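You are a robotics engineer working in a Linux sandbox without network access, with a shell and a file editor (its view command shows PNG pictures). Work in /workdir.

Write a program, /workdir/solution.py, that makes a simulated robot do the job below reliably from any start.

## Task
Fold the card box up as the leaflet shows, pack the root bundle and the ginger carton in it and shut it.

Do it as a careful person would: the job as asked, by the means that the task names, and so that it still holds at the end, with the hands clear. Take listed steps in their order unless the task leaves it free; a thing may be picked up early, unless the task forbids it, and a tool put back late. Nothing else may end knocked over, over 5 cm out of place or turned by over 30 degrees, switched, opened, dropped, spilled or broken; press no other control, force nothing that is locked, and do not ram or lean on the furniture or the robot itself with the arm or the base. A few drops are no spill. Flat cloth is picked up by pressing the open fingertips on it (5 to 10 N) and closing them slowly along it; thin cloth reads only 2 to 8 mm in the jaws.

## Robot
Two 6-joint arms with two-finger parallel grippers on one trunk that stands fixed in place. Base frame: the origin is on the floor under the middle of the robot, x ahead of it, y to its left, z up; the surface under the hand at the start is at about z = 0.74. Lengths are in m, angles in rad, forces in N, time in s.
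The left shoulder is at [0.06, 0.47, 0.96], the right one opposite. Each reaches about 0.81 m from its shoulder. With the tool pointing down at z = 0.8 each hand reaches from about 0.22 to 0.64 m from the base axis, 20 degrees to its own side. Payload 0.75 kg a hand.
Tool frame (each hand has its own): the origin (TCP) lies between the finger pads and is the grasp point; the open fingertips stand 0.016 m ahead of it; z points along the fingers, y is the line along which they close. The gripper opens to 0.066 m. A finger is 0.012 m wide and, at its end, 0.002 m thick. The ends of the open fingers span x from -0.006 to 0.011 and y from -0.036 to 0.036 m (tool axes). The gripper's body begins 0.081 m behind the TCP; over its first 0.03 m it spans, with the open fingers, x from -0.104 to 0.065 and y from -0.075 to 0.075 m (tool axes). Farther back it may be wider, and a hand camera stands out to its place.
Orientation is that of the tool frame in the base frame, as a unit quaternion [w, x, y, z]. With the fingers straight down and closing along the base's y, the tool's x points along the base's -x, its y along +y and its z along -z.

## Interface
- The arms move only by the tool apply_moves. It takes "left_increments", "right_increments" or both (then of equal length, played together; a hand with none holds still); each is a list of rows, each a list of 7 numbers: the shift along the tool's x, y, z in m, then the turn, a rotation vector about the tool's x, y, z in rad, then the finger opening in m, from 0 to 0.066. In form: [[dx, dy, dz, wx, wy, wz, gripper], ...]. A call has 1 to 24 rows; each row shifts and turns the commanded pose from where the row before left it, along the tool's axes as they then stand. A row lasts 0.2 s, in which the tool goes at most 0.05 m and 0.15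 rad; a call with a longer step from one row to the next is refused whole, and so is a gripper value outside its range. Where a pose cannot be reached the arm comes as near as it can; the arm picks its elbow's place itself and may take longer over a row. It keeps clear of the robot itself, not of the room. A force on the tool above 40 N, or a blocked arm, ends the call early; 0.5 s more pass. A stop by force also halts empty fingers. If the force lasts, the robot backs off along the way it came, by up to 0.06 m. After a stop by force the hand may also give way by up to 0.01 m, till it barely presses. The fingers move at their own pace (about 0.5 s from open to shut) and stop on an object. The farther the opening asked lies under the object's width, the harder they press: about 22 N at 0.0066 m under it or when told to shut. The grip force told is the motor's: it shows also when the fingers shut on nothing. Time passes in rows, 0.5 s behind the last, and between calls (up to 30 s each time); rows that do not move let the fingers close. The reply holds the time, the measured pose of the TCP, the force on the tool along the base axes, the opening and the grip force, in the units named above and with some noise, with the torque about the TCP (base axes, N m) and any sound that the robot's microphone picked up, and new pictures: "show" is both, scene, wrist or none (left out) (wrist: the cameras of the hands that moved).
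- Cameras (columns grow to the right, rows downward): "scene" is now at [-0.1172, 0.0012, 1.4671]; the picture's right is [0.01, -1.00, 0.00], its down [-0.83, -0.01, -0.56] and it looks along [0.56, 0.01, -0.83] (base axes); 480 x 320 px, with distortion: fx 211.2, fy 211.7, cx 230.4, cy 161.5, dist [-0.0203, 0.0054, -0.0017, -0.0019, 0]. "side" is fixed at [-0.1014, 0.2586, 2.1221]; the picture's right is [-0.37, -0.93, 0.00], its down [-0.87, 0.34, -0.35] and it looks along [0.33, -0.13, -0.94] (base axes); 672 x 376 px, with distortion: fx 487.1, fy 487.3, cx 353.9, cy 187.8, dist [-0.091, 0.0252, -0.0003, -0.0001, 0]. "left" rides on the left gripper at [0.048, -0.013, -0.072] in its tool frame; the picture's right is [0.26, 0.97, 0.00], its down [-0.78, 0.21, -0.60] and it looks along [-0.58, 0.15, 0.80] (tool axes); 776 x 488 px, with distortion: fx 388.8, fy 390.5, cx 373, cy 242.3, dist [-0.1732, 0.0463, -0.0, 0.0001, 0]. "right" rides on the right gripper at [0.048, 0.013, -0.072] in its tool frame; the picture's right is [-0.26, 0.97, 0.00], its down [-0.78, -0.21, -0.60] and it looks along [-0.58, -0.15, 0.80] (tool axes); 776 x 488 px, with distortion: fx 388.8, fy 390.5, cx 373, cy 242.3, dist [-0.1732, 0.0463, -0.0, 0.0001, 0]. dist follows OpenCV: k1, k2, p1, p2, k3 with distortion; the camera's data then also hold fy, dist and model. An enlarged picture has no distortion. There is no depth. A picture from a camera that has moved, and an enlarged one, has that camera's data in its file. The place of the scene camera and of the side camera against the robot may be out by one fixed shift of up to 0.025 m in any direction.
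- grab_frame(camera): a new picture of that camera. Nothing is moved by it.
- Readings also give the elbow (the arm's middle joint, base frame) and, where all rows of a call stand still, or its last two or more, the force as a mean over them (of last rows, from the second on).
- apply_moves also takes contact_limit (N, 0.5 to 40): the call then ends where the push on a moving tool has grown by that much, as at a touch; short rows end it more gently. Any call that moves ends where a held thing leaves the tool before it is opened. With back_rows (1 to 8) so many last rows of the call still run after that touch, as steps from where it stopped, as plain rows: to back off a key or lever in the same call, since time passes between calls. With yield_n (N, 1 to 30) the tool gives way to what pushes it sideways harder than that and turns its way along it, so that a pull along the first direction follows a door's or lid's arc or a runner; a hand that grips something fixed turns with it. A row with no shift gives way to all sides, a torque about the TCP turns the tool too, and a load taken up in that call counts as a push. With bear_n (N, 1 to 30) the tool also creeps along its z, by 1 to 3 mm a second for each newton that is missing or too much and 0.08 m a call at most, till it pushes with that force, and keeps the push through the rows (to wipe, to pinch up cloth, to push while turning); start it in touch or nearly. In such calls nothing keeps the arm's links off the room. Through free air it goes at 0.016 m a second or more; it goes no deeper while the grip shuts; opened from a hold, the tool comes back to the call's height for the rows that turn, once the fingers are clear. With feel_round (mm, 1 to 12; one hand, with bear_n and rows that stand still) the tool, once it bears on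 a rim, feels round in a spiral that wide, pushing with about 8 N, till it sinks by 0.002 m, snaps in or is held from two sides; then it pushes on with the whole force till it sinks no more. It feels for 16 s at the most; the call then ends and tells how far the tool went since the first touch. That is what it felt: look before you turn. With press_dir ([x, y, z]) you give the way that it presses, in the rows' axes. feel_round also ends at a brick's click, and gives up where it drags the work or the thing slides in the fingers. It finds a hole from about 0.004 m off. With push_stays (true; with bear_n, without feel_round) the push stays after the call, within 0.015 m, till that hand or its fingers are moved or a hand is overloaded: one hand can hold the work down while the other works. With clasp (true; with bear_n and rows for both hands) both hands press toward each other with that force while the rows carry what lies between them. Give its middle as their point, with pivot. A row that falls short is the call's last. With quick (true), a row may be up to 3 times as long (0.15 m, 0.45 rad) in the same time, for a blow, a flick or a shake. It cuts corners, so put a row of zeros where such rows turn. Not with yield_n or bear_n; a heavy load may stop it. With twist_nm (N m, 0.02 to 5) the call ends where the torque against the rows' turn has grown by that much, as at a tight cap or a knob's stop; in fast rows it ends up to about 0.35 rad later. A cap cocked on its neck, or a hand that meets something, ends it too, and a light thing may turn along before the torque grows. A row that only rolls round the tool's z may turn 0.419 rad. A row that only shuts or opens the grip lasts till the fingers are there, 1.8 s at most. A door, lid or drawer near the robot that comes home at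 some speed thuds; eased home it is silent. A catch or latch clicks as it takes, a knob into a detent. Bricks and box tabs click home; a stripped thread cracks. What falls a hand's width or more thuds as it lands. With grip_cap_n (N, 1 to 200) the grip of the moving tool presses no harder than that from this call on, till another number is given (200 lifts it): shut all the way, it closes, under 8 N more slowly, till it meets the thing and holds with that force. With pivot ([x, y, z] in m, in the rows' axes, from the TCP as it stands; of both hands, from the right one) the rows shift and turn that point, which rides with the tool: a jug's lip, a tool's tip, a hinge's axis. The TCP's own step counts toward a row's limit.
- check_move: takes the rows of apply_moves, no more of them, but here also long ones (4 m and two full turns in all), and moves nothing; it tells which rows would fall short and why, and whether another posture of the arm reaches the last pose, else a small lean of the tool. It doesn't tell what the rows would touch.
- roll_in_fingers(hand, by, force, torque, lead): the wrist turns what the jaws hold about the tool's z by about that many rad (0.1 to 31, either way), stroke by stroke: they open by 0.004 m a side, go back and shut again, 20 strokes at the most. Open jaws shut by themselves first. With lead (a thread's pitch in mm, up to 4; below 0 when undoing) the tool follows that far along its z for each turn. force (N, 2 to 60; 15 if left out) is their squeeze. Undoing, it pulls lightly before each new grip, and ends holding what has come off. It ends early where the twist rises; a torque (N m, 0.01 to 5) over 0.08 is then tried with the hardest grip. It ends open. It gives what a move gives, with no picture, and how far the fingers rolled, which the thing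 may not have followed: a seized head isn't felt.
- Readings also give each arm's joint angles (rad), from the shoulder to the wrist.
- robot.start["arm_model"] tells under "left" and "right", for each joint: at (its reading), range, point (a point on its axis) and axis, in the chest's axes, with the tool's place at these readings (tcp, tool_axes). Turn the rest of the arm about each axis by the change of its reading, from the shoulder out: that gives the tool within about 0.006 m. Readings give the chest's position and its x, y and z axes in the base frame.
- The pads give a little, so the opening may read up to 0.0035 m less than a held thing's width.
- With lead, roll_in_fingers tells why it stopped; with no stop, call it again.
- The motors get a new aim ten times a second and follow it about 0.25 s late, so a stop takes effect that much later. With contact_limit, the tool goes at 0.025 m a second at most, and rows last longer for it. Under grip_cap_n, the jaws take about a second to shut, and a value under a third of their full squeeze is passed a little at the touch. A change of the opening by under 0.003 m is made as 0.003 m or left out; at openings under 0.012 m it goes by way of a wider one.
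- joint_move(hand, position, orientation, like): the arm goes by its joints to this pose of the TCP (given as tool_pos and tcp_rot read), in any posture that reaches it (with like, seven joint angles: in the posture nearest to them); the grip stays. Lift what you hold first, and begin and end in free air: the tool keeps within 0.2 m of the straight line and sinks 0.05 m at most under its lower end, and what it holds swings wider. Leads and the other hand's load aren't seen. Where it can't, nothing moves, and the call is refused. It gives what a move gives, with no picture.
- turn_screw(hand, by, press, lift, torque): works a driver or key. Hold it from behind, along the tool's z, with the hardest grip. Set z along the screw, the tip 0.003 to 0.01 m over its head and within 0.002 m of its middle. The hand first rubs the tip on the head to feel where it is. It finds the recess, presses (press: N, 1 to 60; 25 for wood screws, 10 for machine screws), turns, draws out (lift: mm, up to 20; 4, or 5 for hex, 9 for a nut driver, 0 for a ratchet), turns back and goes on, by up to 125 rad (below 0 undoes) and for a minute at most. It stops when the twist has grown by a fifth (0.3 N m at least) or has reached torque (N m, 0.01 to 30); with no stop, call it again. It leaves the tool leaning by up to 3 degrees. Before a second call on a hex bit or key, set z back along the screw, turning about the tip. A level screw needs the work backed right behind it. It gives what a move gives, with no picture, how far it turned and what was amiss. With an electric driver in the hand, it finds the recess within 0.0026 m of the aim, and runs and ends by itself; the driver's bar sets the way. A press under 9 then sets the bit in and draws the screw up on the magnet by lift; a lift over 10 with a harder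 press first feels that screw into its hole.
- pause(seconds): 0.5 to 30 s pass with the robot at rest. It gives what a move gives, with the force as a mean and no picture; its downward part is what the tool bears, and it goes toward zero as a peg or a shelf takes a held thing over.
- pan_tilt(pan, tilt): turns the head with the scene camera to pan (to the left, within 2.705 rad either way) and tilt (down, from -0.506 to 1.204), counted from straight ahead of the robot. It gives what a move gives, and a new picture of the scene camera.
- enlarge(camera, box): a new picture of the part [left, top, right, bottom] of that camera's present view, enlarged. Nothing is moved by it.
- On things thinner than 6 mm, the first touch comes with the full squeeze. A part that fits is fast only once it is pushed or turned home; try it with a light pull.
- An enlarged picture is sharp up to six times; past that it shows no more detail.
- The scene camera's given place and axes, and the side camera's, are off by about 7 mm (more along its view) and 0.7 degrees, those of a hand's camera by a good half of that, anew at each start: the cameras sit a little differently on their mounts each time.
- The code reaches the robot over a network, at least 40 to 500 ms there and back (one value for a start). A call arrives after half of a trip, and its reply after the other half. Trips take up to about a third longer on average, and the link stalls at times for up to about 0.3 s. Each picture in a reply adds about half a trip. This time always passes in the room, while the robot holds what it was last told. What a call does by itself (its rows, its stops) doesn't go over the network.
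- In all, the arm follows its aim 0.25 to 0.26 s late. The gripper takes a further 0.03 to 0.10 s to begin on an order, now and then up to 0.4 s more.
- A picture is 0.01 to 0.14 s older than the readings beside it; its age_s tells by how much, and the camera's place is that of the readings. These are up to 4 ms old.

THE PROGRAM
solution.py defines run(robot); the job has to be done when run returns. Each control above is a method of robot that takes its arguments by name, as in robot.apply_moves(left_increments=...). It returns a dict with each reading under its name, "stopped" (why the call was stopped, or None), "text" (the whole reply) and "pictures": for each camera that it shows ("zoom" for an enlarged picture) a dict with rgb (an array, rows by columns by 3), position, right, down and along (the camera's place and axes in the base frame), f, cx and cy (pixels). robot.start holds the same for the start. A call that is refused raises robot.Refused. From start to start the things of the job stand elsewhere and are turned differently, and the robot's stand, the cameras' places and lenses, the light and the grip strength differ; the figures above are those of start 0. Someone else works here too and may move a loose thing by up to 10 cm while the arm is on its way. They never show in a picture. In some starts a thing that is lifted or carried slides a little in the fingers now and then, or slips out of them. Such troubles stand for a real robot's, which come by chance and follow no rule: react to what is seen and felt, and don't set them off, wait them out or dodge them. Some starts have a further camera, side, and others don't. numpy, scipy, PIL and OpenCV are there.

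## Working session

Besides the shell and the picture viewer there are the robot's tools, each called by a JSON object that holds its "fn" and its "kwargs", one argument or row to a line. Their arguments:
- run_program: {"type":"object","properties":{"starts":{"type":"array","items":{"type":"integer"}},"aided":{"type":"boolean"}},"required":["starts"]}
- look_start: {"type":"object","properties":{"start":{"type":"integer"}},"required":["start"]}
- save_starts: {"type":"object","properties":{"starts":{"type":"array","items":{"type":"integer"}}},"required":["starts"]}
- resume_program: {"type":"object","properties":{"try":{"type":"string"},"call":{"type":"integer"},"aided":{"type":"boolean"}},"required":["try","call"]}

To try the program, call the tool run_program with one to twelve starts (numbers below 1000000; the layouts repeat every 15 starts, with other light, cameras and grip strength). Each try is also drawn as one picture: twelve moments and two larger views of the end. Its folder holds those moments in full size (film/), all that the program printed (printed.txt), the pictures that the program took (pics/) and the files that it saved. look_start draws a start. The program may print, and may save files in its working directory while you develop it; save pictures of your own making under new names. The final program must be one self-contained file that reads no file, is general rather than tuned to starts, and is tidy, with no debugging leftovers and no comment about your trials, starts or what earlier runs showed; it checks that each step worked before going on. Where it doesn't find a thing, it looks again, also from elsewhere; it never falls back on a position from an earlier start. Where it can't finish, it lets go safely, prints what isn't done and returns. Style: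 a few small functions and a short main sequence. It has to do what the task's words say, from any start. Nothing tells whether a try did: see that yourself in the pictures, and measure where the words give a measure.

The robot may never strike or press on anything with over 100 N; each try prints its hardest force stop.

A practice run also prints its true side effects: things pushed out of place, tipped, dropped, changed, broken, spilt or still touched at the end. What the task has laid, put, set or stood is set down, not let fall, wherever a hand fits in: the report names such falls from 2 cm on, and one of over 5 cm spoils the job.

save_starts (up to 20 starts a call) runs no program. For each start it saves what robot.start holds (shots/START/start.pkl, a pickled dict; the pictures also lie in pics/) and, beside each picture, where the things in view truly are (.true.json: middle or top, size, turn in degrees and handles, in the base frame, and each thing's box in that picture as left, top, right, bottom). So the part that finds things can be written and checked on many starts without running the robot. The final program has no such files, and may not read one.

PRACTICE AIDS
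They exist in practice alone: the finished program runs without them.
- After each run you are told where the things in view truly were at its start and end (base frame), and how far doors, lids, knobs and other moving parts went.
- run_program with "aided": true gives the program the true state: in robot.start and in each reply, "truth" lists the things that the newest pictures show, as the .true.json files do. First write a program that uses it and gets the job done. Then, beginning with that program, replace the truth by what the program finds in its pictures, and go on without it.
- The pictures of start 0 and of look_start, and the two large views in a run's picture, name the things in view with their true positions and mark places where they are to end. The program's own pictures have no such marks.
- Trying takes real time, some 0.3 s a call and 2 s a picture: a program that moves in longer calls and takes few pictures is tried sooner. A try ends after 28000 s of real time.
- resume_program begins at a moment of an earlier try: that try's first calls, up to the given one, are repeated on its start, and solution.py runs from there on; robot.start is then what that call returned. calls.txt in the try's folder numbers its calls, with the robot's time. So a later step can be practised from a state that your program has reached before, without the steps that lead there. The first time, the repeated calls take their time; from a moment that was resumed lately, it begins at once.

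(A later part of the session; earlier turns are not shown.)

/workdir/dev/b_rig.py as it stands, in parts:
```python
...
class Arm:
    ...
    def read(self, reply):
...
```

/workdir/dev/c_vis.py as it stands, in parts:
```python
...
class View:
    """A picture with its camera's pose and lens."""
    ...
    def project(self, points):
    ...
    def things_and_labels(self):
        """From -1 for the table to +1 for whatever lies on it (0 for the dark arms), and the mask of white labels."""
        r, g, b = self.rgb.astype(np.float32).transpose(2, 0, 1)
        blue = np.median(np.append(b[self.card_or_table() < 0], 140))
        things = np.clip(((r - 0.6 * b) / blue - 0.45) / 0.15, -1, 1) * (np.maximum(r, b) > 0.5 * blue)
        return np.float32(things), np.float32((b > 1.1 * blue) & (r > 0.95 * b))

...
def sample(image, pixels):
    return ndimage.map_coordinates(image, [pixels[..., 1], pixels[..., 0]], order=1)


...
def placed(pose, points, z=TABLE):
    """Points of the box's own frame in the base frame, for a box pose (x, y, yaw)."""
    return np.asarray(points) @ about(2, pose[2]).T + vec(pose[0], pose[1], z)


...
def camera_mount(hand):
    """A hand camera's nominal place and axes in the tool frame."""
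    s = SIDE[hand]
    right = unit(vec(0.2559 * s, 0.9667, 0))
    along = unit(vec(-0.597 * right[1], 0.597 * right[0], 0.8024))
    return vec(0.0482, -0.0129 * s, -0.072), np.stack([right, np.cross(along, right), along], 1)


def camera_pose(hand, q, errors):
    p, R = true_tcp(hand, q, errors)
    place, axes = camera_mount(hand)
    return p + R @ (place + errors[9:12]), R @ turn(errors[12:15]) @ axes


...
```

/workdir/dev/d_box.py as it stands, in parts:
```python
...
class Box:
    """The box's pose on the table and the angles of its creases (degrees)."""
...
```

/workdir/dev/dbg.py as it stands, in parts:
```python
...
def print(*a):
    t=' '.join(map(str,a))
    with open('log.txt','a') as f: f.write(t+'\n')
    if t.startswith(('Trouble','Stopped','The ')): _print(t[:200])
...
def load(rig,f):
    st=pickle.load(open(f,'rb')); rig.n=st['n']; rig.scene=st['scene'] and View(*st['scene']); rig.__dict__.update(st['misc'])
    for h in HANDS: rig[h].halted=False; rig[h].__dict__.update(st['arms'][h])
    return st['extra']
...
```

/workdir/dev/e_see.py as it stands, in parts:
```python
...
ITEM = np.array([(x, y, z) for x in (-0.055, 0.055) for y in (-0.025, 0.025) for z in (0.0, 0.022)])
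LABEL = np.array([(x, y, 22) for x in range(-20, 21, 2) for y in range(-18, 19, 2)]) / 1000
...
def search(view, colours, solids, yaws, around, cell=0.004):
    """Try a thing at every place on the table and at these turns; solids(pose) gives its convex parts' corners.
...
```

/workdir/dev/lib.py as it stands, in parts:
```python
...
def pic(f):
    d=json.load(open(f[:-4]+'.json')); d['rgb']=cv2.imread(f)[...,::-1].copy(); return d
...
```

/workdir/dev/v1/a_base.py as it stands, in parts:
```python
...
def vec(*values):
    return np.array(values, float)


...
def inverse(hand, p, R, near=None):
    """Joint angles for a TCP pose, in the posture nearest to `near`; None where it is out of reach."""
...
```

```bash
cd /workdir/dev; cat h_lid.py h_steps.py dbg.py dry.py d1.py lk.py lib.py
```

```text
# ---------------------------------------------------------------- the lid

def raise_back(rig, hand, box, seconds=15):
    """With the lower finger behind the lid, stand the back wall up and begin the lid's own crease."""
    def pose(t, force):
        back, lid = (np.interp(t, range(4), values) for values in ([3, 45, 89, 90], [0, 8, 10, 36]))
        bent, R = box.bent({"back": back, "lid": lid}), facing(box, 180, np.interp(t, [0, 2], [55, 52]), 90 * SIDE[hand])
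        return low_finger(bent.at(0, 254, -1.5, "lid"), R), R, OPEN, bent.frame("lid")[0][:, 2] * force

    for first in range(3):
        rig.follow({hand: [pose(t, 1.5) for t in first + np.linspace(0, 1, 9)[1:]]})
        note(rig, "back", hand, box)
    wait(rig, seconds)
    rig.follow({hand: [pose(t, 0) for t in np.linspace(3, 1, 13)[1:]]})
    rig.move(hand, rig[hand].aim[0] + box.frame("base")[0][:, 1] * 0.04)


def tuck_wings(rig, box):
    """The flat backs of the closed fingers press both wings in by their free edges, and take the lid along."""
    def pose(hand, back, lid, pressed, away):
        s = "+" if hand == "left" else "-"
        wing = box.angles["wing" + s] + pressed * (96 - box.angles["wing" + s])
        R, out = facing(box, 180, 61), box.frame("base")[0][:, 0] * SIGN[s]
        R = turn(np.cross(out, R[:, 2]) * np.radians(28)) @ R
        edge = box.bent({"back": back, "lid": lid, "wing" + s: wing}).at(SIGN[s] * 112.3, 234, -1.5, "wing" + s)
        return edge + out * away + R[:, 2] * 0.011 + R[:, 1] * np.sign(R[:, 1] @ out) * 0.0075, R, 0.0, np.zeros(3)

    back, lid = box.angles["back"], box.angles["lid"]
    stages = [(back, lid, 0, 0.03), (back, lid, 0, 0.002), (back + 3, lid + 2, 1, 0), (75, max(lid, 28), 1, 0),
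              (88, max(lid, 36), 1, 0), (90, 48, 1, 0), (90, 60, 1, 0)]
    for hand in HANDS:
        tip, R = pose(hand, *stages[0])[:2]
        rig.set_grip(hand, 0.0)
        rig.jump(hand, tip + vec(0.04, 0.1 * SIDE[hand], 0.04), R, near=vec(0, 0, 0, 1, -1, 0))
    confirm(rig, box)
    rig.follow({hand: rig[hand].line(pose(hand, *stages[0])[0], step=0.03) for hand in HANDS})
    for a, b in zip(stages, stages[1:]):
        rig.follow({hand: [pose(hand, *stage) for stage in np.linspace(a, b, 9)[1:]] for hand in HANDS})
        for hand in HANDS: note(rig, "tuck", hand, box)
    rig.follow({hand: rig[hand].line(rig[hand].aim[0] + vec(0, 0.06 * SIDE[hand], 0.03), rows=5) for hand in HANDS})


def press_lid(rig, box):
    """Push the lid down. Where its flap stalls on the front wall, draw the lid back a little to let it in."""
    hand, R, back = "right", facing(box, -120, 25), box.frame("base")[0][:, 1]

    def pose(angle, force=0, drawn=0):
        point = box.bent({"lid": angle}).at(0, 240, -1.5, "lid")
        return point + UP * low_corner(R) + back * drawn, R, 0.0, -UP * force

    come_down(rig, hand, pose(box.angles["lid"] - 4)[0], R, 0.0, box)
    rig.follow({hand: [pose(angle) for angle in np.linspace(min(box.angles["lid"], 78), 80, 10)]})
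    note(rig, "lid", hand, box)
    if rig[hand].pose()[0][2] > pose(77)[0][2]:
        rig.follow({hand: [pose(77, 0, drawn) for drawn in np.linspace(0, 0.014, 8)] + [pose(82, 0, 0.012)] * 3})
        note(rig, "drawn", hand, box)
        if rig[hand].pose()[0][2] > pose(78)[0][2]:
            raise Failed("the lid's flap does not go in")
    rig.follow({hand: [pose(angle) for angle in np.linspace(82, 91, 6)] + [pose(91, 2)] * 2})
    note(rig, "lid", hand, box)
    wait(rig, 10)
    if rig[hand].pose()[0][2] > pose(88)[0][2]:
        raise Failed("the lid does not go right down")


# ---------------------------------------------------------------- the leaflet's steps

FOR_FRONT, FOR_WINGS = vec(0.36, 0.06, np.pi), vec(0.485, 0.0, np.pi / 2)
FOR_FLAP, FOR_BACK = vec(0.35, 0.17, np.pi), vec(0.36, 0.09, np.pi)
PACKING, SHUTTING = vec(0.36, 0.0, np.pi / 2), vec(0.43, 0.0, np.pi / 2)


def keep_lid_away(rig, box):
    """Bring the box back to where its sides and ears are folded, should it have left that place."""
    if near(box.pose, LID_AWAY, 0.02, 7):
        return
    s = max("+-", key=lambda s: box.angles["side" + s])
    if box.angles["side" + s] < 60:
        return place_blank(rig, box)
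    Hold(rig, HAND_AT[s], box, s, 0, facing(box, 180, 8)).bring(LID_AWAY).let_go()
    survey(rig, box)


def side_up(rig, box, s):
    hand, side = HAND_AT[s], "side" + s
    keep_lid_away(rig, box)
    if box.angles[side] < 20:
        nip_up(rig, hand, box, side, SIGN[s] * 0.045, 0.048, across(box, hand, 0, 90))
        survey(rig, box)
    watch(box, side)
    press_on(rig, other(hand), box.at(-SIGN[s] * 5, 0, 1.5), across(box, other(hand), 27, 90), box)
    scoop = Scoop(rig, hand, box, side, 0.048, -90 * SIDE[hand])
    scoop.into_gap()
    scoop.fold(143, 28)
    box.angles.update({"front ear" + s: -6, "back ear" + s: -6})


def ear_in(rig, box, end, s):
    hand, k = HAND_AT[s], SIGN[s]
    keep_lid_away(rig, box)
    watch(box, end + " ear" + s, "side" + s)
    if end == "back":
        press_on(rig, other(hand), box.at(-k * 15, -68, 1.5), facing(box, -k * 110, 19, k * 120), box)
        fold_ear(rig, hand, box, "back ear" + s, 154, 18)
    else:
        press_on(rig, other(hand), box.at(-k * 40, 118, 1.5), facing(box, -k * 90, 27, k * 90), box)
        fold_ear(rig, hand, box, "front ear" + s, 152, 3)


def front_over(rig, box):
    watch(box, "side+")
    hold = Hold(rig, "right", box, "+", 0, facing(box, 180, 13)).bring(FOR_FRONT)
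    R = facing(box, 0, 48, 90)
    if box.angles["front"] < 15:
        hold.carry(pitch=-6.5)
        come_down(rig, "left", low_finger(box.at(0, -192, -1.5), R, 0.032) + UP * 0.002, R, 0.032)
        rig.move("left", low_finger(box.at(0, -168, -1.5), R, 0.032) + UP * 0.001)
    else:
        come_down(rig, "left", box.at(0, -195, 18), R, 0.0)
    hold.let_go()
    watch(box, "inner", "front")
    press_on(rig, "right", box.at(3, 18, 1.5), facing(box, 155, 23, -30))
    rig.clicks = 0
    raise_front(rig, "left", box)
    park(rig, ["right"])
    roll_over(rig, "left", box)


def tabs_home(rig, box):
    """Press on the top of the front wall till both tabs have clicked."""
    for x in (0, 40, -40):
        if rig.clicks < 2:
            press_on(rig, "left", box.at(x, -73, 49.5), facing(box, 0, 20, 90), box, force=10)
            wait(rig, 1)
            go_up(rig, "left")


def wing_up(rig, box, s):
    holder, k = HAND_AT[s], SIGN[s]
    watch(box, "side" + "+-"[s == "+"], "wing" + s)
    hold = Hold(rig, holder, box, "+-"[s == "+"], 30, facing(box, 180, 12)).bring(FOR_WINGS)
    hold.carry(pitch=6.5)
    scoop = Scoop(rig, other(holder), box, "wing" + s, 0.0403, 90 * k)
    scoop.under_lifted()
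    hold.let_go()
    press_on(rig, holder, box.at(0, 205, 1.5), facing(box, -90 * k, 27, 90 * SIDE[holder]))
    scoop.fold(112, 2)


def flap_up(rig, box):
    watch(box, "side+", "flap")
    hold = Hold(rig, "left", box, "+", 30, facing(box, 180, 12)).bring(FOR_FLAP)
    hold.carry(pitch=6.5)
    scoop = Scoop(rig, "right", box, "flap", 0.0397, 180)
    scoop.under_lifted()
    hold.let_go()
    press_on(rig, "left", box.at(0, 160, 1.5), facing(box, 0, 20, 120))
    scoop.fold(162, 22)


def back_up(rig, box):
    watch(box, "side+")
    hold = Hold(rig, "left", box, "+", 28, facing(box, 180, 8)).bring(FOR_BACK)
    hold.carry(pitch=6.5)
    Scoop(rig, "right", box, "flap", 0.0, 180).under_lifted()
    hold.let_go()
    press_on(rig, "left", box.at(76.6, -30, 48), facing(box, 0, 38, 90))
    raise_back(rig, "right", box)


def turn_lid_to_robot(rig, box, goal):
    watch(box, "side+")
    Hold(rig, "left", box, "+", -10, facing(box, 180, 0)).bring(goal).let_go()
    watch(box)


def wings_in(rig, box):
    if not near(box.pose, SHUTTING, 0.02, 5):
        turn_lid_to_robot(rig, box, SHUTTING)
        survey(rig, box)
    watch(None)
    tuck_wings(rig, box)


def fold(rig, box, hoped, slack, action, *arguments):
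    """Do a step, and do it again, till the camera shows its creases within so many degrees of the angles hoped for."""
    for _ in range(5):
        attempt(rig, action, box, *arguments)
        survey(rig, box, hoped)
        short = [crease for crease in hoped if box.angles[crease] < hoped[crease] - slack]
        if not short:
            return
        print("The %s stands at only %.0f degrees." % (short[0], box.angles[short[0]]))
    raise Failed("the %s does not stay folded" % short[0])


def sides_up(rig, box):
    for s in "+-":
        fold(rig, box, {"side" + s: 86}, 7, side_up, s)


def ears_in(rig, box):
    for end, hoped, slack in (("back", 90, 8), ("front", 86, 14)):
        for s in "+-":
            fold(rig, box, {end + " ear" + s: hoped}, slack, ear_in, end, s)


def front_wall(rig, box):
    fold(rig, box, {"front": 90}, 9, front_over)
    box.angles.update(LOCKED)
    attempt(rig, tabs_home, box)
    survey(rig, box)


def wings_and_flap(rig, box):
    for s in "-+":
        fold(rig, box, {"wing" + s: 55}, 15, wing_up, s)
    fold(rig, box, {"flap": 103}, 12, flap_up)


def back_wall(rig, box):
    fold(rig, box, {"back": 46, "lid": 18}, 11, back_up)


def shut(rig, box):
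    fold(rig, box, {"back": 90, "lid": 61, "wing+": 88, "wing-": 88}, 14, wings_in)
    for _ in range(4):
        felt_shut = attempt(rig, press_lid, box)
        survey(rig, box, {"lid": 91})
        if felt_shut and box.angles["lid"] > 80:
            return
    raise Failed("the lid does not stay shut")


STEPS = [("find the box", calibrate), ("put the two items aside", clear_table), ("lay the flat box ready", place_blank),
         ("fold the sides up", sides_up), ("fold the ears in", ears_in), ("roll the front wall over", front_wall),
         ("fold the lid's wings and flap", wings_and_flap), ("fold the back wall up", back_wall),
         ("pack the root bundle and the ginger carton", pack), ("shut the lid", shut)]


def run(robot):
    rig, box = Rig(robot), Box(np.zeros(3))
    for number, (_, step) in enumerate(STEPS):
        try:
            park(rig)
            step(rig, box)
        except Failed as trouble:
            withdraw(rig)
            attempt(rig, go_aside, HANDS)
            print("Stopped, because %s. Not done: %s." % (trouble, "; ".join(name for name, _ in STEPS[number:])))
            return
    print("The box is folded, packed and shut.")


import pickle, os, sys
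np.set_printoptions(precision=4, suppress=True, linewidth=170)
_print=print; _log=[]
def print(*a):
    t=' '.join(map(str,a))
    with open('log.txt','a') as f: f.write(t+'\n')
    if t.startswith(('Trouble','Stopped','The ')): _print(t[:200])
def ncalls(rig): return getattr(rig,'n',0)
_call=Rig.call
def _counted(self,control,**a):
    self.n=ncalls(self)+1; r=_call(self,control,**a)
    for t in r.get('truth',[]):
        tr=self.__dict__.setdefault('tr',dict(angles={}))
        if t['name']=='card box': tr['pose']=vec(*t['centre'][:2],np.radians(t['yaw']))
        if t['name'][9:] in NAMES: tr['angles'][NAMES[t['name'][9:]]]=t['now']
    if r.get('stopped'): print('   STOPPED',self.n,r['stopped'][:150])
    for l in r['text'].split('\n'):
        if not l.startswith(('left','right','time_s','chest','head','stops so far','stopped')) and 'f, cx and cy' not in l and l.strip() not in ('','taken'): print('   TEXT',self.n,l[:260])
    return r
Rig.call=_counted
def save(rig,name,**extra):
    st=dict(arms={h:a.__dict__ for h,a in rig.arms.items()},extra=extra,n=ncalls(rig),scene=rig.scene and (rig.scene.picture,rig.scene.position,rig.scene.axes),misc={k:getattr(rig,k) for k in ('clicks','tr','off') if hasattr(rig,k)})
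    pickle.dump(st,open(name+'.pkl','wb')); print('CHECKPOINT',name,'call',ncalls(rig))
def load(rig,f):
    st=pickle.load(open(f,'rb')); rig.n=st['n']; rig.scene=st['scene'] and View(*st['scene']); rig.__dict__.update(st['misc'])
    for h in HANDS: rig[h].halted=False; rig[h].__dict__.update(st['arms'][h])
    return st['extra']
def short(n): return ''.join(w[0] for w in n[9:].split()) if n[9:]!='lid' else 'lid'
def truth(rig,tag='',cam='scene'):
    r=rig.call('grab_frame',camera=cam); T=r.get('truth',[])
    print(tag,'#%d'%ncalls(rig),'t',r.get('time_s'),{short(t['name']):t['now'] for t in T if 'now' in t and abs(t['now'])>0.4},[(t['centre'],t['yaw'],t['tilt']) for t in T if t['name']=='card box'])
def snap(rig,P,m=0.12): zoom_on(rig,np.array([P]),m)
def ang(rig):
    T=rig.reply.get('truth',[])
    old=rig.__dict__.setdefault('old',{}); new={short(t['name']):t['now'] for t in T if 'now' in t and abs(t['now']-old.get(short(t['name']),0))>0.7}
    old.update(new); return ' '.join('%s=%.0f'%kv for kv in new.items())
def watch(box,*skip): pass
def note(rig,tag='',h=None,box=None):
    s=''
    if h:
        a=rig[h]; e=(a.pose()[0]-a.aim[0])*1000; B=about(2,-box.pose[2])
        s='%s err %s F %s w %.1f'%(h[0],np.round(B@e,1),np.round(B@a.force),a.width*1000)
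    print(tag,'#%d'%ncalls(rig),s,ang(rig))
NAMES={'right side':'side+','left side':'side-','right front ear':'front ear+','left front ear':'front ear-','right back ear':'back ear+','left back ear':'back ear-','front wall':'front','wall top':'top','inner wall':'inner','back wall':'back','lid':'lid','lid flap':'flap','right lid wing':'wing+','left lid wing':'wing-'}

HELP=False
_look=look; _zoom=zoom_on
def zoom_on(rig,*a):
    rig.last=_zoom(rig,*a); return rig.last
def look(rig,box,hoped=None):
    f=_look(rig,box,hoped); tr=getattr(rig,'tr',{}); v=rig.last; who=sys._getframe(1).f_code.co_name
    pickle.dump(dict(view=(v.picture,v.position,v.axes),pose=box.pose,angles=box.angles,hoped=hoped,tr=tr,who=who,off=getattr(rig,'off',0)),open('look%03d.pk'%ncalls(rig),'wb'))
    if 'pose' not in tr or 'truth' not in rig.reply:
        print('LOOK #%d'%ncalls(rig),who,f and (f.pose.round(3),{k:round(f.angles[k]) for k in hoped or {}})); return f
    if not hasattr(rig,'off'): return f
    t=Box(tr['pose']+rig.off,{**box.angles,**{k:tr['angles'].get(k,(hoped or {})[k]) for k in hoped or {}}})
    ok=bool(f) and near(f.pose,t.pose,0.004,1.6) and all(abs(f.angles[k]-t.angles[k])<6 for k in hoped or {})
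    if not ok or 'back ear+' in (hoped or {}) or 'flap' in (hoped or {}): print('LOOK #%d'%ncalls(rig),who,'ok' if ok else 'BAD',t.pose.round(3),f and np.r_[(f.pose-t.pose)[:2]*1000,np.degrees(wrap(f.pose[2]-t.pose[2]))].round(1),' '.join('%s=%.0f(%s)'%(k,t.angles[k],f and round(f.angles[k])) for k in hoped or {}))
    return f if ok or not HELP else t
def wrapped(step):
    def go(rig,box):
        step(rig,box)
        if step is calibrate and hasattr(rig,'tr'):
            rig.off=np.r_[(box.pose-rig.tr['pose'])[:2],0]; print('OFF',rig.off*1000,np.degrees(wrap(box.pose[2]-rig.tr['pose'][2])))
        save(rig,step.__name__,pose=box.pose,angles=box.angles); print('  t',rig.reply.get('time_s'))
    return go
STEPS=[(n,wrapped(s)) for n,s in STEPS]; ORDER='calibrate clear_table place_blank sides_up ears_in front_wall wings_and_flap back_wall pack shut'.split()
def resumed(robot,folder,name,last='shut'):
    rig=Rig(robot); d=load(rig,'/workdir/runs/%s/%s.pkl'%(folder,name)); box=Box(d['pose'],d['angles'])
    for n,s in STEPS[ORDER.index(name)+1:ORDER.index(last)+1]: park(rig); s(rig,box)
# offline dry run: python3 dry.py eN  -> reach / clearance report
import sys,glob,pickle
for f in sorted(glob.glob('/workdir/dev/[a-h]_*.py'))+['/workdir/dev/dbg.py']: exec(compile(open(f).read(),f,'exec'))
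from scipy.spatial import cKDTree
print=_print
def boxpts(x,y,d,st=6):
    g=np.stack(np.meshgrid(*[np.linspace(a,b,int((b-a)/st)+2) for a,b in (x,y,d)],indexing='ij'),-1)
    m=np.zeros(g.shape[:3],bool); m[[0,-1]]=m[:,[0,-1]]=m[:,:,[0,-1]]=True
    return g[m]
PARTS=dict(rail=boxpts((-22,22),(-75,75),(88,120)),cam=boxpts((30,72),(-34,34),(82,127)),brk=boxpts((-112,-25),(-30,30),(108,160)),body=boxpts((-30,30),(-35,35),(97,230)))
def cloud(h,q,e,w):
    p,R=true_tcp(h,q,e); tip=p+R[:,2]*TIP; out={}
    for s in (1,-1):
        out['f%+d'%s]=np.array([(x,s*y,d) for d in np.arange(0,89,4) for y in np.linspace(w*500+d*.14,w*500+2+d*.424,4) for x in np.linspace(-1,1,5)*min(6+d*.344,30)])
    out.update(PARTS); out={k:(v*[1,1,-1]/1000)@R.T+tip for k,v in out.items()}
    el,wr=chain(h,q+e[:6])[:2]; a=unit(wr-el); u=unit(np.cross(a,UP)); v=np.cross(a,u)
    out['fore']=np.array([el+(wr-el)*t+0.035*(np.cos(k)*u+np.sin(k)*v) for t in np.linspace(0,1.05,20) for k in np.arange(0,6.28,.5)])
    return out
def panelpts(n):
    P=np.float32(PANELS[n][3]); lo,hi=P.min(0),P.max(0)
    return np.array([(x,y,0) for x in np.linspace(lo[0],hi[0],int((hi[0]-lo[0])/3)+2) for y in np.linspace(lo[1],hi[1],int((hi[1]-lo[1])/3)+2) if cv2.pointPolygonTest(P,(x,y),True)>-0.1])/1000
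PP={n:panelpts(n) for n in PANELS}
DRY=dict(box=None,tag='',verbose=True)
def clearance(rig):
    C={h:cloud(h,rig[h].q,rig[h].errors,rig[h].width) for h in HANDS}; r={}
    A=[(k,v) for k,v in C['right'].items()]; lab=np.concatenate([[k]*len(v) for k,v in A]); T=cKDTree(np.vstack([v for k,v in A]))
    for k,v in C['left'].items():
        d,i=T.query(v,distance_upper_bound=0.04); j=d.argmin()
        if d[j]<0.02: r['L%s-R%s'%(k,lab[i[j]])]=d[j]
    b=DRY['box']; BP={}
    if b is not None:
        for n in PANELS:
            R,p=b.frame(n); v=PP[n]@R.T+p
            if v[:,2].max()>TABLE+0.008: BP[n]=cKDTree(v)
    for h in HANDS:
        for k,v in C[h].items():
            if k[0]!='f' or k=='fore':
                if v[:,2].min()-TABLE<0.012: r[h[0]+k+'-table']=v[:,2].min()-TABLE
            d=np.maximum(v[:,0]-0.176,v[:,2]-0.833).min()
            if d<0.015: r[h[0]+k+'-slab']=d
            d=np.maximum(0.52-v[:,0],np.maximum(0.16-v[:,1],v[:,2]-1.01)).min()
            if d<0.01: r[h[0]+k+'-leaf']=d
            for n,T in BP.items():
                d=T.query(v,distance_upper_bound=0.02)[0].min()-0.0015
                if d<(0.002 if k[:2] in('f+','f-') else 0.008) and not (n in DRY.get('skip',()) and k[:2] in('f+','f-')): r[h[0]+k+'-'+n]=d
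        q=rig[h].q; m=np.minimum(q-JOINT_RANGE[:,0],JOINT_RANGE[:,1]-q)
        if m.min()<0.12: r[h[0]+'q%d'%(m.argmin()+1)]=m.min()/10
        sp=np.linalg.norm(chain(h,q)[1]-shoulder(h))
        if sp>0.585: r[h[0]+'span']=0.6039-sp
        if abs(q[4])<0.25: r[h[0]+'q5sing']=abs(q[4])/10
    return r
def report(kind,rs):
    m={}
    for r in rs:
        for k,v in r.items(): m[k]=min(m.get(k,1),v)
    if m and DRY['verbose']: print('   %s %s:'%(kind,'<'.join(sys._getframe(i).f_code.co_name for i in (2,3,4))),' '.join('%s=%.0f'%(k,v*1000) for k,v in m.items()))
def _jump(self,hand,tip,R,near=None):
    arm=self[hand]; q=arm.joints(np.array(tip),R,near)
    if q is None: raise Failed('jump %s %s'%(hand,tip))
    q0=arm.q.copy(); rs=[]
    for t in np.linspace(0,1,10)[1:]: arm.q=q0+(q-q0)*t; rs.append(clearance(self))
    arm.aim=(np.array(tip,float),R); arm.push=np.zeros(3); arm.halted=False; report('jump '+hand[0],rs)
def _follow(self,paths,**o):
    n=max(map(len,paths.values())); rs=[]
    for i in range(n):
        for h,path in paths.items():
            tip,R,g,push=path[min(i,len(path)-1)]; a=self[h]; q=a.joints(tip,R,a.q)
            if q is None: raise Failed('reach %s %s'%(h,tip))
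            if np.abs(q-a.q).max()>0.6: print('   JOINT JUMP',h,np.round(q-a.q,2))
            a.q=q; a.aim=(tip,R); a.grip=g; a.push=push
            a.width=max(g,0.002) if 'grip_cap_n' not in o else a.width
        if i%2==0 or i==n-1: rs.append(clearance(self))
    report('move '+''.join(h[0] for h in paths),rs); return True
def _sg(self,h,g,rows=1,**o): self[h].grip=g; self[h].width=g
import collections
Rig.old=collections.defaultdict(lambda:90)
Rig.set_grip=_sg; Rig.jump=_jump; Rig.follow=_follow
Rig.call=lambda self,c,**a: dict(text='',stopped=None,truth=[])
def truth(*a,**k): pass
def snap(*a,**k): pass
def save(*a,**k): pass
def note(rig,tag='',*a,**k): None
def look(rig,box,hoped=None): return box.bent(hoped or {})
def pinch(rig,h): rig[h].width=0.002; rig[h].grip=0
def check_item(rig,h): rig[h].width=0.048
def tb(*a,**k): pass
def zoom(rig,h,P,half=0):
    pos,ax=camera_pose(h,rig[h].q,rig[h].errors); d=(P-pos)@ax; DRY.setdefault("z",0) or print("cam",pos,"px",d[:2]/d[2]*390,"dist",d[2]); DRY["z"]=1
def watch(box,*skip): DRY['box']=box; DRY['skip']=skip
class Rb: start=pickle.load(open('/workdir/shots/0/start.pkl','rb'))
if __name__=='__main__':
    exec(open('/workdir/dev/%s.py'%sys.argv[1]).read()); run(Rb())
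def run(robot):
    rig=Rig(robot); box=Box(vec(0.40,0,np.radians(-164))); park(rig)
    place_blank(rig,box); box.pose=LID_AWAY.copy()
    for st in (sides_up,ears_in,front_wall,wings_and_flap,back_wall):
        print('==',st.__name__); st(rig,box)
    print('== pack'); turn_lid_to_robot(rig,box,PACKING); park(rig)
    global hand_view, search_items
    hand_view=lambda *a:(0,0); search_items=lambda v,b,it,**k:[it]
    for it in (vec(0.34,0.49,1.2),vec(0.34,-0.49,2.2)): put_in(rig,box,it,list(HANDS)); park(rig)
    rig.travel("left", *look_pose(rig["left"], box.at(0, -15, 22), -90, 0, 0, 0.3), OPEN); park(rig)
    print('== shut'); shut(rig,box)
    print('== over')
    for aside in (0.05, 0.35):
        for hand in HANDS:
            rig.travel(hand, *look_pose(rig[hand], vec(0.4, aside * SIDE[hand], TABLE), -70 * SIDE[hand], 0, 0, 0.42), OPEN); park(rig)
    watch(None)
    for it in (vec(0.49,0.33,0.9),vec(0.59,-0.37,1.0),vec(0.4,0.12,2.9),vec(0.55,-0.1,1.9)): print(it); set_aside(rig,box,it,[]); park(rig)
# offline look evaluation: python3 lk.py 'glob' [all]
exec(open('/workdir/dev/lib.py').read())
def loadlook(f):
    d=pickle.load(open(f,'rb')); d['view']=View(*d['view']); d['box']=Box(d['pose'],d['angles']); d['hoped']=d['hoped'] or {}
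    tr=d['tr']; d['true']=Box(tr['pose']+d['off'],{**d['angles'],**tr['angles']}) if 'pose' in tr else None
    return d
def sheet(ims,cols=3,w=480):
    I=[cv2.resize(i,(w,int(w/1.5)),interpolation=cv2.INTER_AREA) for i in ims]
    while len(I)%cols: I.append(I[0]*0)
    cv2.imwrite('/tmp/a.png',np.vstack([np.hstack(I[i:i+cols]) for i in range(0,len(I),cols)]))
def label(im,t): cv2.putText(im,t,(5,30),0,1.0,(0,255,255),2); return im
def canon(d):
    # logged priors -> what the program would hold
    for b in (d['box'],d['true']):
        if b.angles['inner']>60: b.angles.update(LOCKED)
    if 'top' in d['hoped']: d['hoped']={'front':90}; d['box'].angles.update(LOCKED)
    for s in '+-':
        if 'side'+s in d['hoped'] and len(d['hoped'])==3: d['hoped']={'side'+s:86}; d['box'].angles.update({'front ear'+s:-6,'back ear'+s:-6})
    return d
def judge(d,box,hoped,tag):
    L=Looks(d['view']); f=L.fit(box,hoped); t=d['true']; a=L.agreement(f)
    e=np.r_[(f.pose-t.pose)[:2]*1000,np.degrees(wrap(f.pose[2]-t.pose[2]))]
    da={k:(round(t.angles[k]),round(f.angles[k])) for k in f.angles if abs(f.angles[k]-t.angles[k])>(5 if k in list(hoped)[:1] else 9)}
    bad=np.hypot(*e[:2])>2.5 or abs(e[2])>1.3 or da or a[0]<0.2 or a[1]<0.8
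    if bad: print(tag,d['who'],e.round(1),np.round(a,2),list(hoped)[:1],da)
    return e,a,f,bad
if __name__=='__main__' and len(sys.argv)>1:
    mode=sys.argv[2] if len(sys.argv)>2 else 'n'; rng=np.random.default_rng(0); E=[];A=[]; ims=[]; t0=time.time()
    for run in sorted(glob.glob('/workdir/runs/'+sys.argv[1])):
        D=[(f,loadlook(f)) for f in sorted(glob.glob(run+'/look*.pk'))]; D=[(f,canon(d)) for f,d in D if d['true'] and not isinstance(d['off'],int)]; prev=None
        for f,d in D:
            tag=run.split('/')[-1]+' '+f[-6:-3]; r=None
            if mode=='n' or mode=='h' and d['hoped']: r=judge(d,d['box'],d['hoped'],tag)
            if mode=='p': r=judge(d,Box(d['true'].pose+rng.uniform(-1,1,3)*[.015,.015,.07],d['box'].angles),d['hoped'],tag)
            if mode=='f' and d['hoped'] and prev: r=judge(prev,prev['box'].bent({k:prev['true'].angles[k] for k in prev['hoped']}),d['hoped'],tag)
            if d['who']=='survey': prev=d
            if r:
                E.append(r[0]); A.append(r[1])
                if r[3]: ims.append(label(drawn((prev if 0 else d)['view'],r[2]),tag[-12:]))
    print(len(E),'mean',np.mean(E,0),'sd',np.std(E,0),'max',np.abs(E).max(0),'agree min',np.min(A,0),'s/look %.2f'%((time.time()-t0)/len(E)))
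    if ims: sheet(ims[:12])
import glob,json,pickle,time,sys
for f in sorted(glob.glob('/workdir/dev/[a-h]_*.py')): exec(compile(open(f).read(),f,'exec'))
np.set_printoptions(precision=4, suppress=True, linewidth=170)
def pic(f):
    d=json.load(open(f[:-4]+'.json')); d['rgb']=cv2.imread(f)[...,::-1].copy(); return d
def drawn(view,box,scale=2):
    im=cv2.resize(view.rgb[...,::-1].copy(),None,fx=scale,fy=scale,interpolation=cv2.INTER_CUBIC); e=Edges(view,box)
    for p,t in zip(e.pixels,e.on_table): cv2.circle(im,tuple(np.int32(((p+.5)*scale-.5)*8)),8,(0,0,255) if t else (0,255,0),-1,shift=3)
    return im
```

```bash
cd /workdir; ls runs/048_start2 runs/048_start2/pics | head -60; grep -n "item\|Trouble\|CHECK" runs/048_start2/log.txt | head -40
```

```text
runs/048_start2:
calibrate.pkl
calls.txt
film
film.png
log.txt
look042.pk
pics
printed.txt
solution.py

runs/048_start2/pics:
000_left.json
000_left.png
000_right.json
000_right.png
000_scene.json
000_scene.png
000_side.json
000_side.png
003_scene.json
003_scene.png
004_scene.json
004_scene.png
005_zoom.json
005_zoom.png
007_left.json
007_left.png
010_left.json
010_left.png
012_left.json
012_left.png
015_left.json
015_left.png
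017_left.json
017_left.png
020_left.json
020_left.png
022_left.json
022_left.png
024_left.json
024_left.png
030_right.json
030_right.png
033_right.json
033_right.png
035_right.json
035_right.png
038_right.json
038_right.png
040_right.json
040_right.png
043_right.json
043_right.png
045_right.json
045_right.png
048_right.json
048_right.png
052_zoom.json
052_zoom.png
4:CHECKPOINT calibrate call 42
6:item [0.468  0.432  1.7279] seen [] #45  
7:Trouble: the item is no longer where it was
8:item [0.468  0.432  1.7279] seen [] #52  
9:Trouble: the item is no longer where it was
10:item [0.468  0.432  1.7279] seen [] #59  
11:Trouble: the item is no longer where it was
12:item [0.468  0.432  1.7279] seen [] #66  
13:Trouble: the item is no longer where it was
14:item [0.468  0.432  1.7279] seen [] #73  
15:Trouble: the item is no longer where it was
16:item [0.468  0.432  1.7279] seen [] #80  
17:Trouble: the item is no longer where it was
18:item [0.468  0.432  1.7279] seen [] #87  
19:Trouble: the item is no longer where it was
20:Stopped, because the items could not be put aside. Not done: put the two items aside; lay the flat box ready; fold the sides up; fold the ears in; roll the front wall over; fold the lid's wings and flap; fold the back wall up; pack the root bundle and the ginger carton; shut the lid.
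```

```bash
cd /workdir; cat > dev/t5.py <<'E'
exec(open('/workdir/dev/lib.py').read())
def hview(run,n,hand,ck='calibrate'):
    st=pickle.load(open('/workdir/runs/%s/%s.pkl'%(run,ck),'rb')); err=st['arms'][hand]['errors']
    view=View(pic('/workdir/runs/%s/pics/%03d_%s.png'%(run,n,hand)))
    place, axes = camera_mount(hand)
    R = Rotation.from_matrix(view.axes @ axes.T).as_matrix()
    q = inverse(hand, view.position - R @ place, R)
    return View(view.picture, *camera_pose(hand, q, err)), Box(st['extra']['pose'],st['extra']['angles'])
if __name__=='__main__':
    fs=sorted(glob.glob('/workdir/runs/048_start2/pics/*left.png')); print([f[-12:] for f in fs])
    n=int(fs[9][-12:-9]); v,box=hview('048_start2',n,'left'); item=vec(0.468,0.432,1.7279)
    colours,labels=v.things_and_labels()
    for cell in (0.002,0.004):
        scores, poses = search(v, colours, lambda pose: [placed(pose, ITEM)], np.radians(np.arange(0, 180, 3)), item, cell)
        m=np.linalg.norm(poses[:,:2]-item[:2],axis=1)<0.04; k=np.where(m,scores,-1).argmax(); print(cell,scores[k],poses[k],sample(labels, v.project(placed(poses[k], LABEL))).mean())
    im=v.rgb[...,::-1].copy()
    for p in v.project(placed(poses[k],ITEM)): cv2.circle(im,tuple(np.int32(p)),3,(0,0,255),-1)
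    cv2.imwrite('/tmp/a.png',np.hstack([im,np.uint8(np.dstack([colours*127+127]*3))]))
E
python3 dev/t5.py; grep -i "root\|ginger" shots/2/pics/000_scene.true.json | head -3; python3 -c "
import json;print([ (t['name'],t.get('centre'),t.get('yaw'),t.get('size')) for t in json.load(open('shots/2/pics/000_scene.true.json')) if 'now' not in t])"
```

```text
['000_left.png', '007_left.png', '010_left.png', '012_left.png', '015_left.png', '017_left.png', '020_left.png', '022_left.png', '024_left.png', '055_left.png', '063_left.png', '071_left.png', '079_left.png', '087_left.png', '095_left.png', '103_left.png']
0.002 0.45981014 [0.464  0.426  1.8326] 0.7508617
0.004 0.5739565 [0.464  0.424  1.7279] 0.74560255
{"time_s": 0.0, "things": [{"name": "card box", "centre": [0.499, 0.013, 0.741], "size": [0.153, 0.153, 0.003], "yaw": 9.0, "tilt": 0, "foot_top_z": [0.74, 0.743], "box": [213, 146, 255, 179]}, {"name": "root bundle", "centre": [0.47, 0.422, 0.751], "size": [0.11, 0.05, 0.022], "yaw": -89.0, "tilt": 0, "foot_top_z": [0.74, 0.761], "box": [117, 156, 146, 168]}, {"name": "card box inside", "top": [0.499, 0.015, 0.743], "size": [0.126, 0.116], "yaw": 9.0}, {"name": "ginger carton", "centre": [0.331, -0.305, 0.75], "size": [0.11, 0.05, 0.021], "yaw": 144.0, "tilt": 0, "foot_top_z": [0.74, 0.761], "box": [306, 185, 334, 215]}, {"name": "card box left lid wing", "centre": [0.377, 0.195, 0.741], "handles": [[0.362, 0.204, 0.741]], "moves": "turns", "axis": [-0.16, 0.99, 0.0], "pivot": [0.396, 0.195, 0.741], "now": 0.0, "shut_open": [90.0, 0.0], "box": [168, 179, 202, 191]}, {"name": "card box left back ear", "centre": [0.383, 0.096, 0.741], "handles": [[0.39, 0.117, 0.741]], "moves": "turns", "axis": [0.99, 0.16, 0.0], "pivot": [0.387, 0.069, 0.741], "now": 0.0, "shut_open": [90.0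, 0.0], "box": [203, 179, 218, 190]}, {"name": "card box left front ear", "centre": [0.416, -0.104, 0.741], "handles": [[0.43, -0.125, 0.741]], "moves": "turns", "axis": [-0.99, -0.16, 0.0], "pivot": [0.411, -0.076, 0.741], "now": -0.0, "shut_open": [90.0, 0.0], "box": [254, 174, 272, 185]}, {"name": "card box lid", "centre": [0.467, 0.207, 0.741], "moves": "turns", "axis": [0.99, 0.16, 0.0], "pivot": [0.479, 0.136, 0.741], "now": 0.0, "shut_open": [90.0, 0.0], "box": [166, 151, 204, 183]}, {"name": "card box left side", "centre": [0.4, -0.003, 0.741], "moves": "turns", "axis": [-0.16, 0.99, 0.0], "pivot": [0.423, 0.001, 0.741], "now": -0.0, "shut_open": [90.0, 0.0], "box": [217, 174, 257, 189]}, {"name": "card box back wall", "centre": [0.482, 0.112, 0.741], "moves": "turns", "axis": [0.99, 0.16, 0.0], "pivot": [0.486, 0.089, 0.741], "now": -0.0, "shut_open": [90.0, 0.0], "box": [202, 149, 216, 180]}, {"name": "card box lid flap", "centre": [0.452, 0.296, 0.741], "handles": [[0.45, 0.309, 0.741]], "moves": "turns", "axis": [0.99, 0.16, 0.0], "pivot": [0.455, 0.277, 0.741], "now": 0.0, "shut_open": [90.0, 0.0], "box": [156, 155, 168, 181]}, {"name": "card box front wall", "centre": [0.515, -0.086, 0.741], "moves": "turns", "axis": [-0.99, -0.16, 0.0], "pivot": [0.511, -0.063, 0.741], "now": -0.0, "shut_open": [90.0, 0.0], "box": [248, 145, 267, 175]}, {"name": "card box wall top", "centre": [0.52, -0.113, 0.741], "moves": "turns", "axis": [-0.99, -0.16, 0.0], "pivot": [0.519, -0.11, 0.741], "now": -0.0, "shut_open": [90.0, 0.0], "box": [260, 146, 268, 174]}, {"name": "card box inner wall", "centre": [0.524, -0.14, 0.741], "handles": [[0.527, -0.155, 0.741]], "moves": "turns", "axis": [-0.99, -0.16, 0.0], "pivot": [0.52, -0.117, 0.741], "now": 0.0, "shut_open": [90.0, 0.0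], "box": [261, 145, 280, 173]}, {"name": "card box right lid wing", "centre": [0.556, 0.224, 0.741], "handles": [[0.567, 0.237, 0.741]], "moves": "turns", "axis": [0.16, -0.99, 0.0], "pivot": [0.538, 0.218, 0.741], "now": 0.0, "shut_open": [90.0, 0.0], "box": [172, 145, 200, 154]}, {"name": "card box right back ear", "centre": [0.582, 0.128, 0.741], "handles": [[0.574, 0.148, 0.741]], "moves": "turns", "axis": [0.99, 0.16, 0.0], "pivot": [0.587, 0.102, 0.741], "now": 0.0, "shut_open": [90.0, 0.0], "box": [201, 142, 214, 150]}]}Traceback (most recent call last):
  File "<string>", line 2, in <module>
    import json;print([ (t['name'],t.get('centre'),t.get('yaw'),t.get('size')) for t in json.load(open('shots/2/pics/000_scene.true.json')) if 'now' not in t])
                         ~^^^^^^^^
TypeError: string indices must be integers, not 'str'
```

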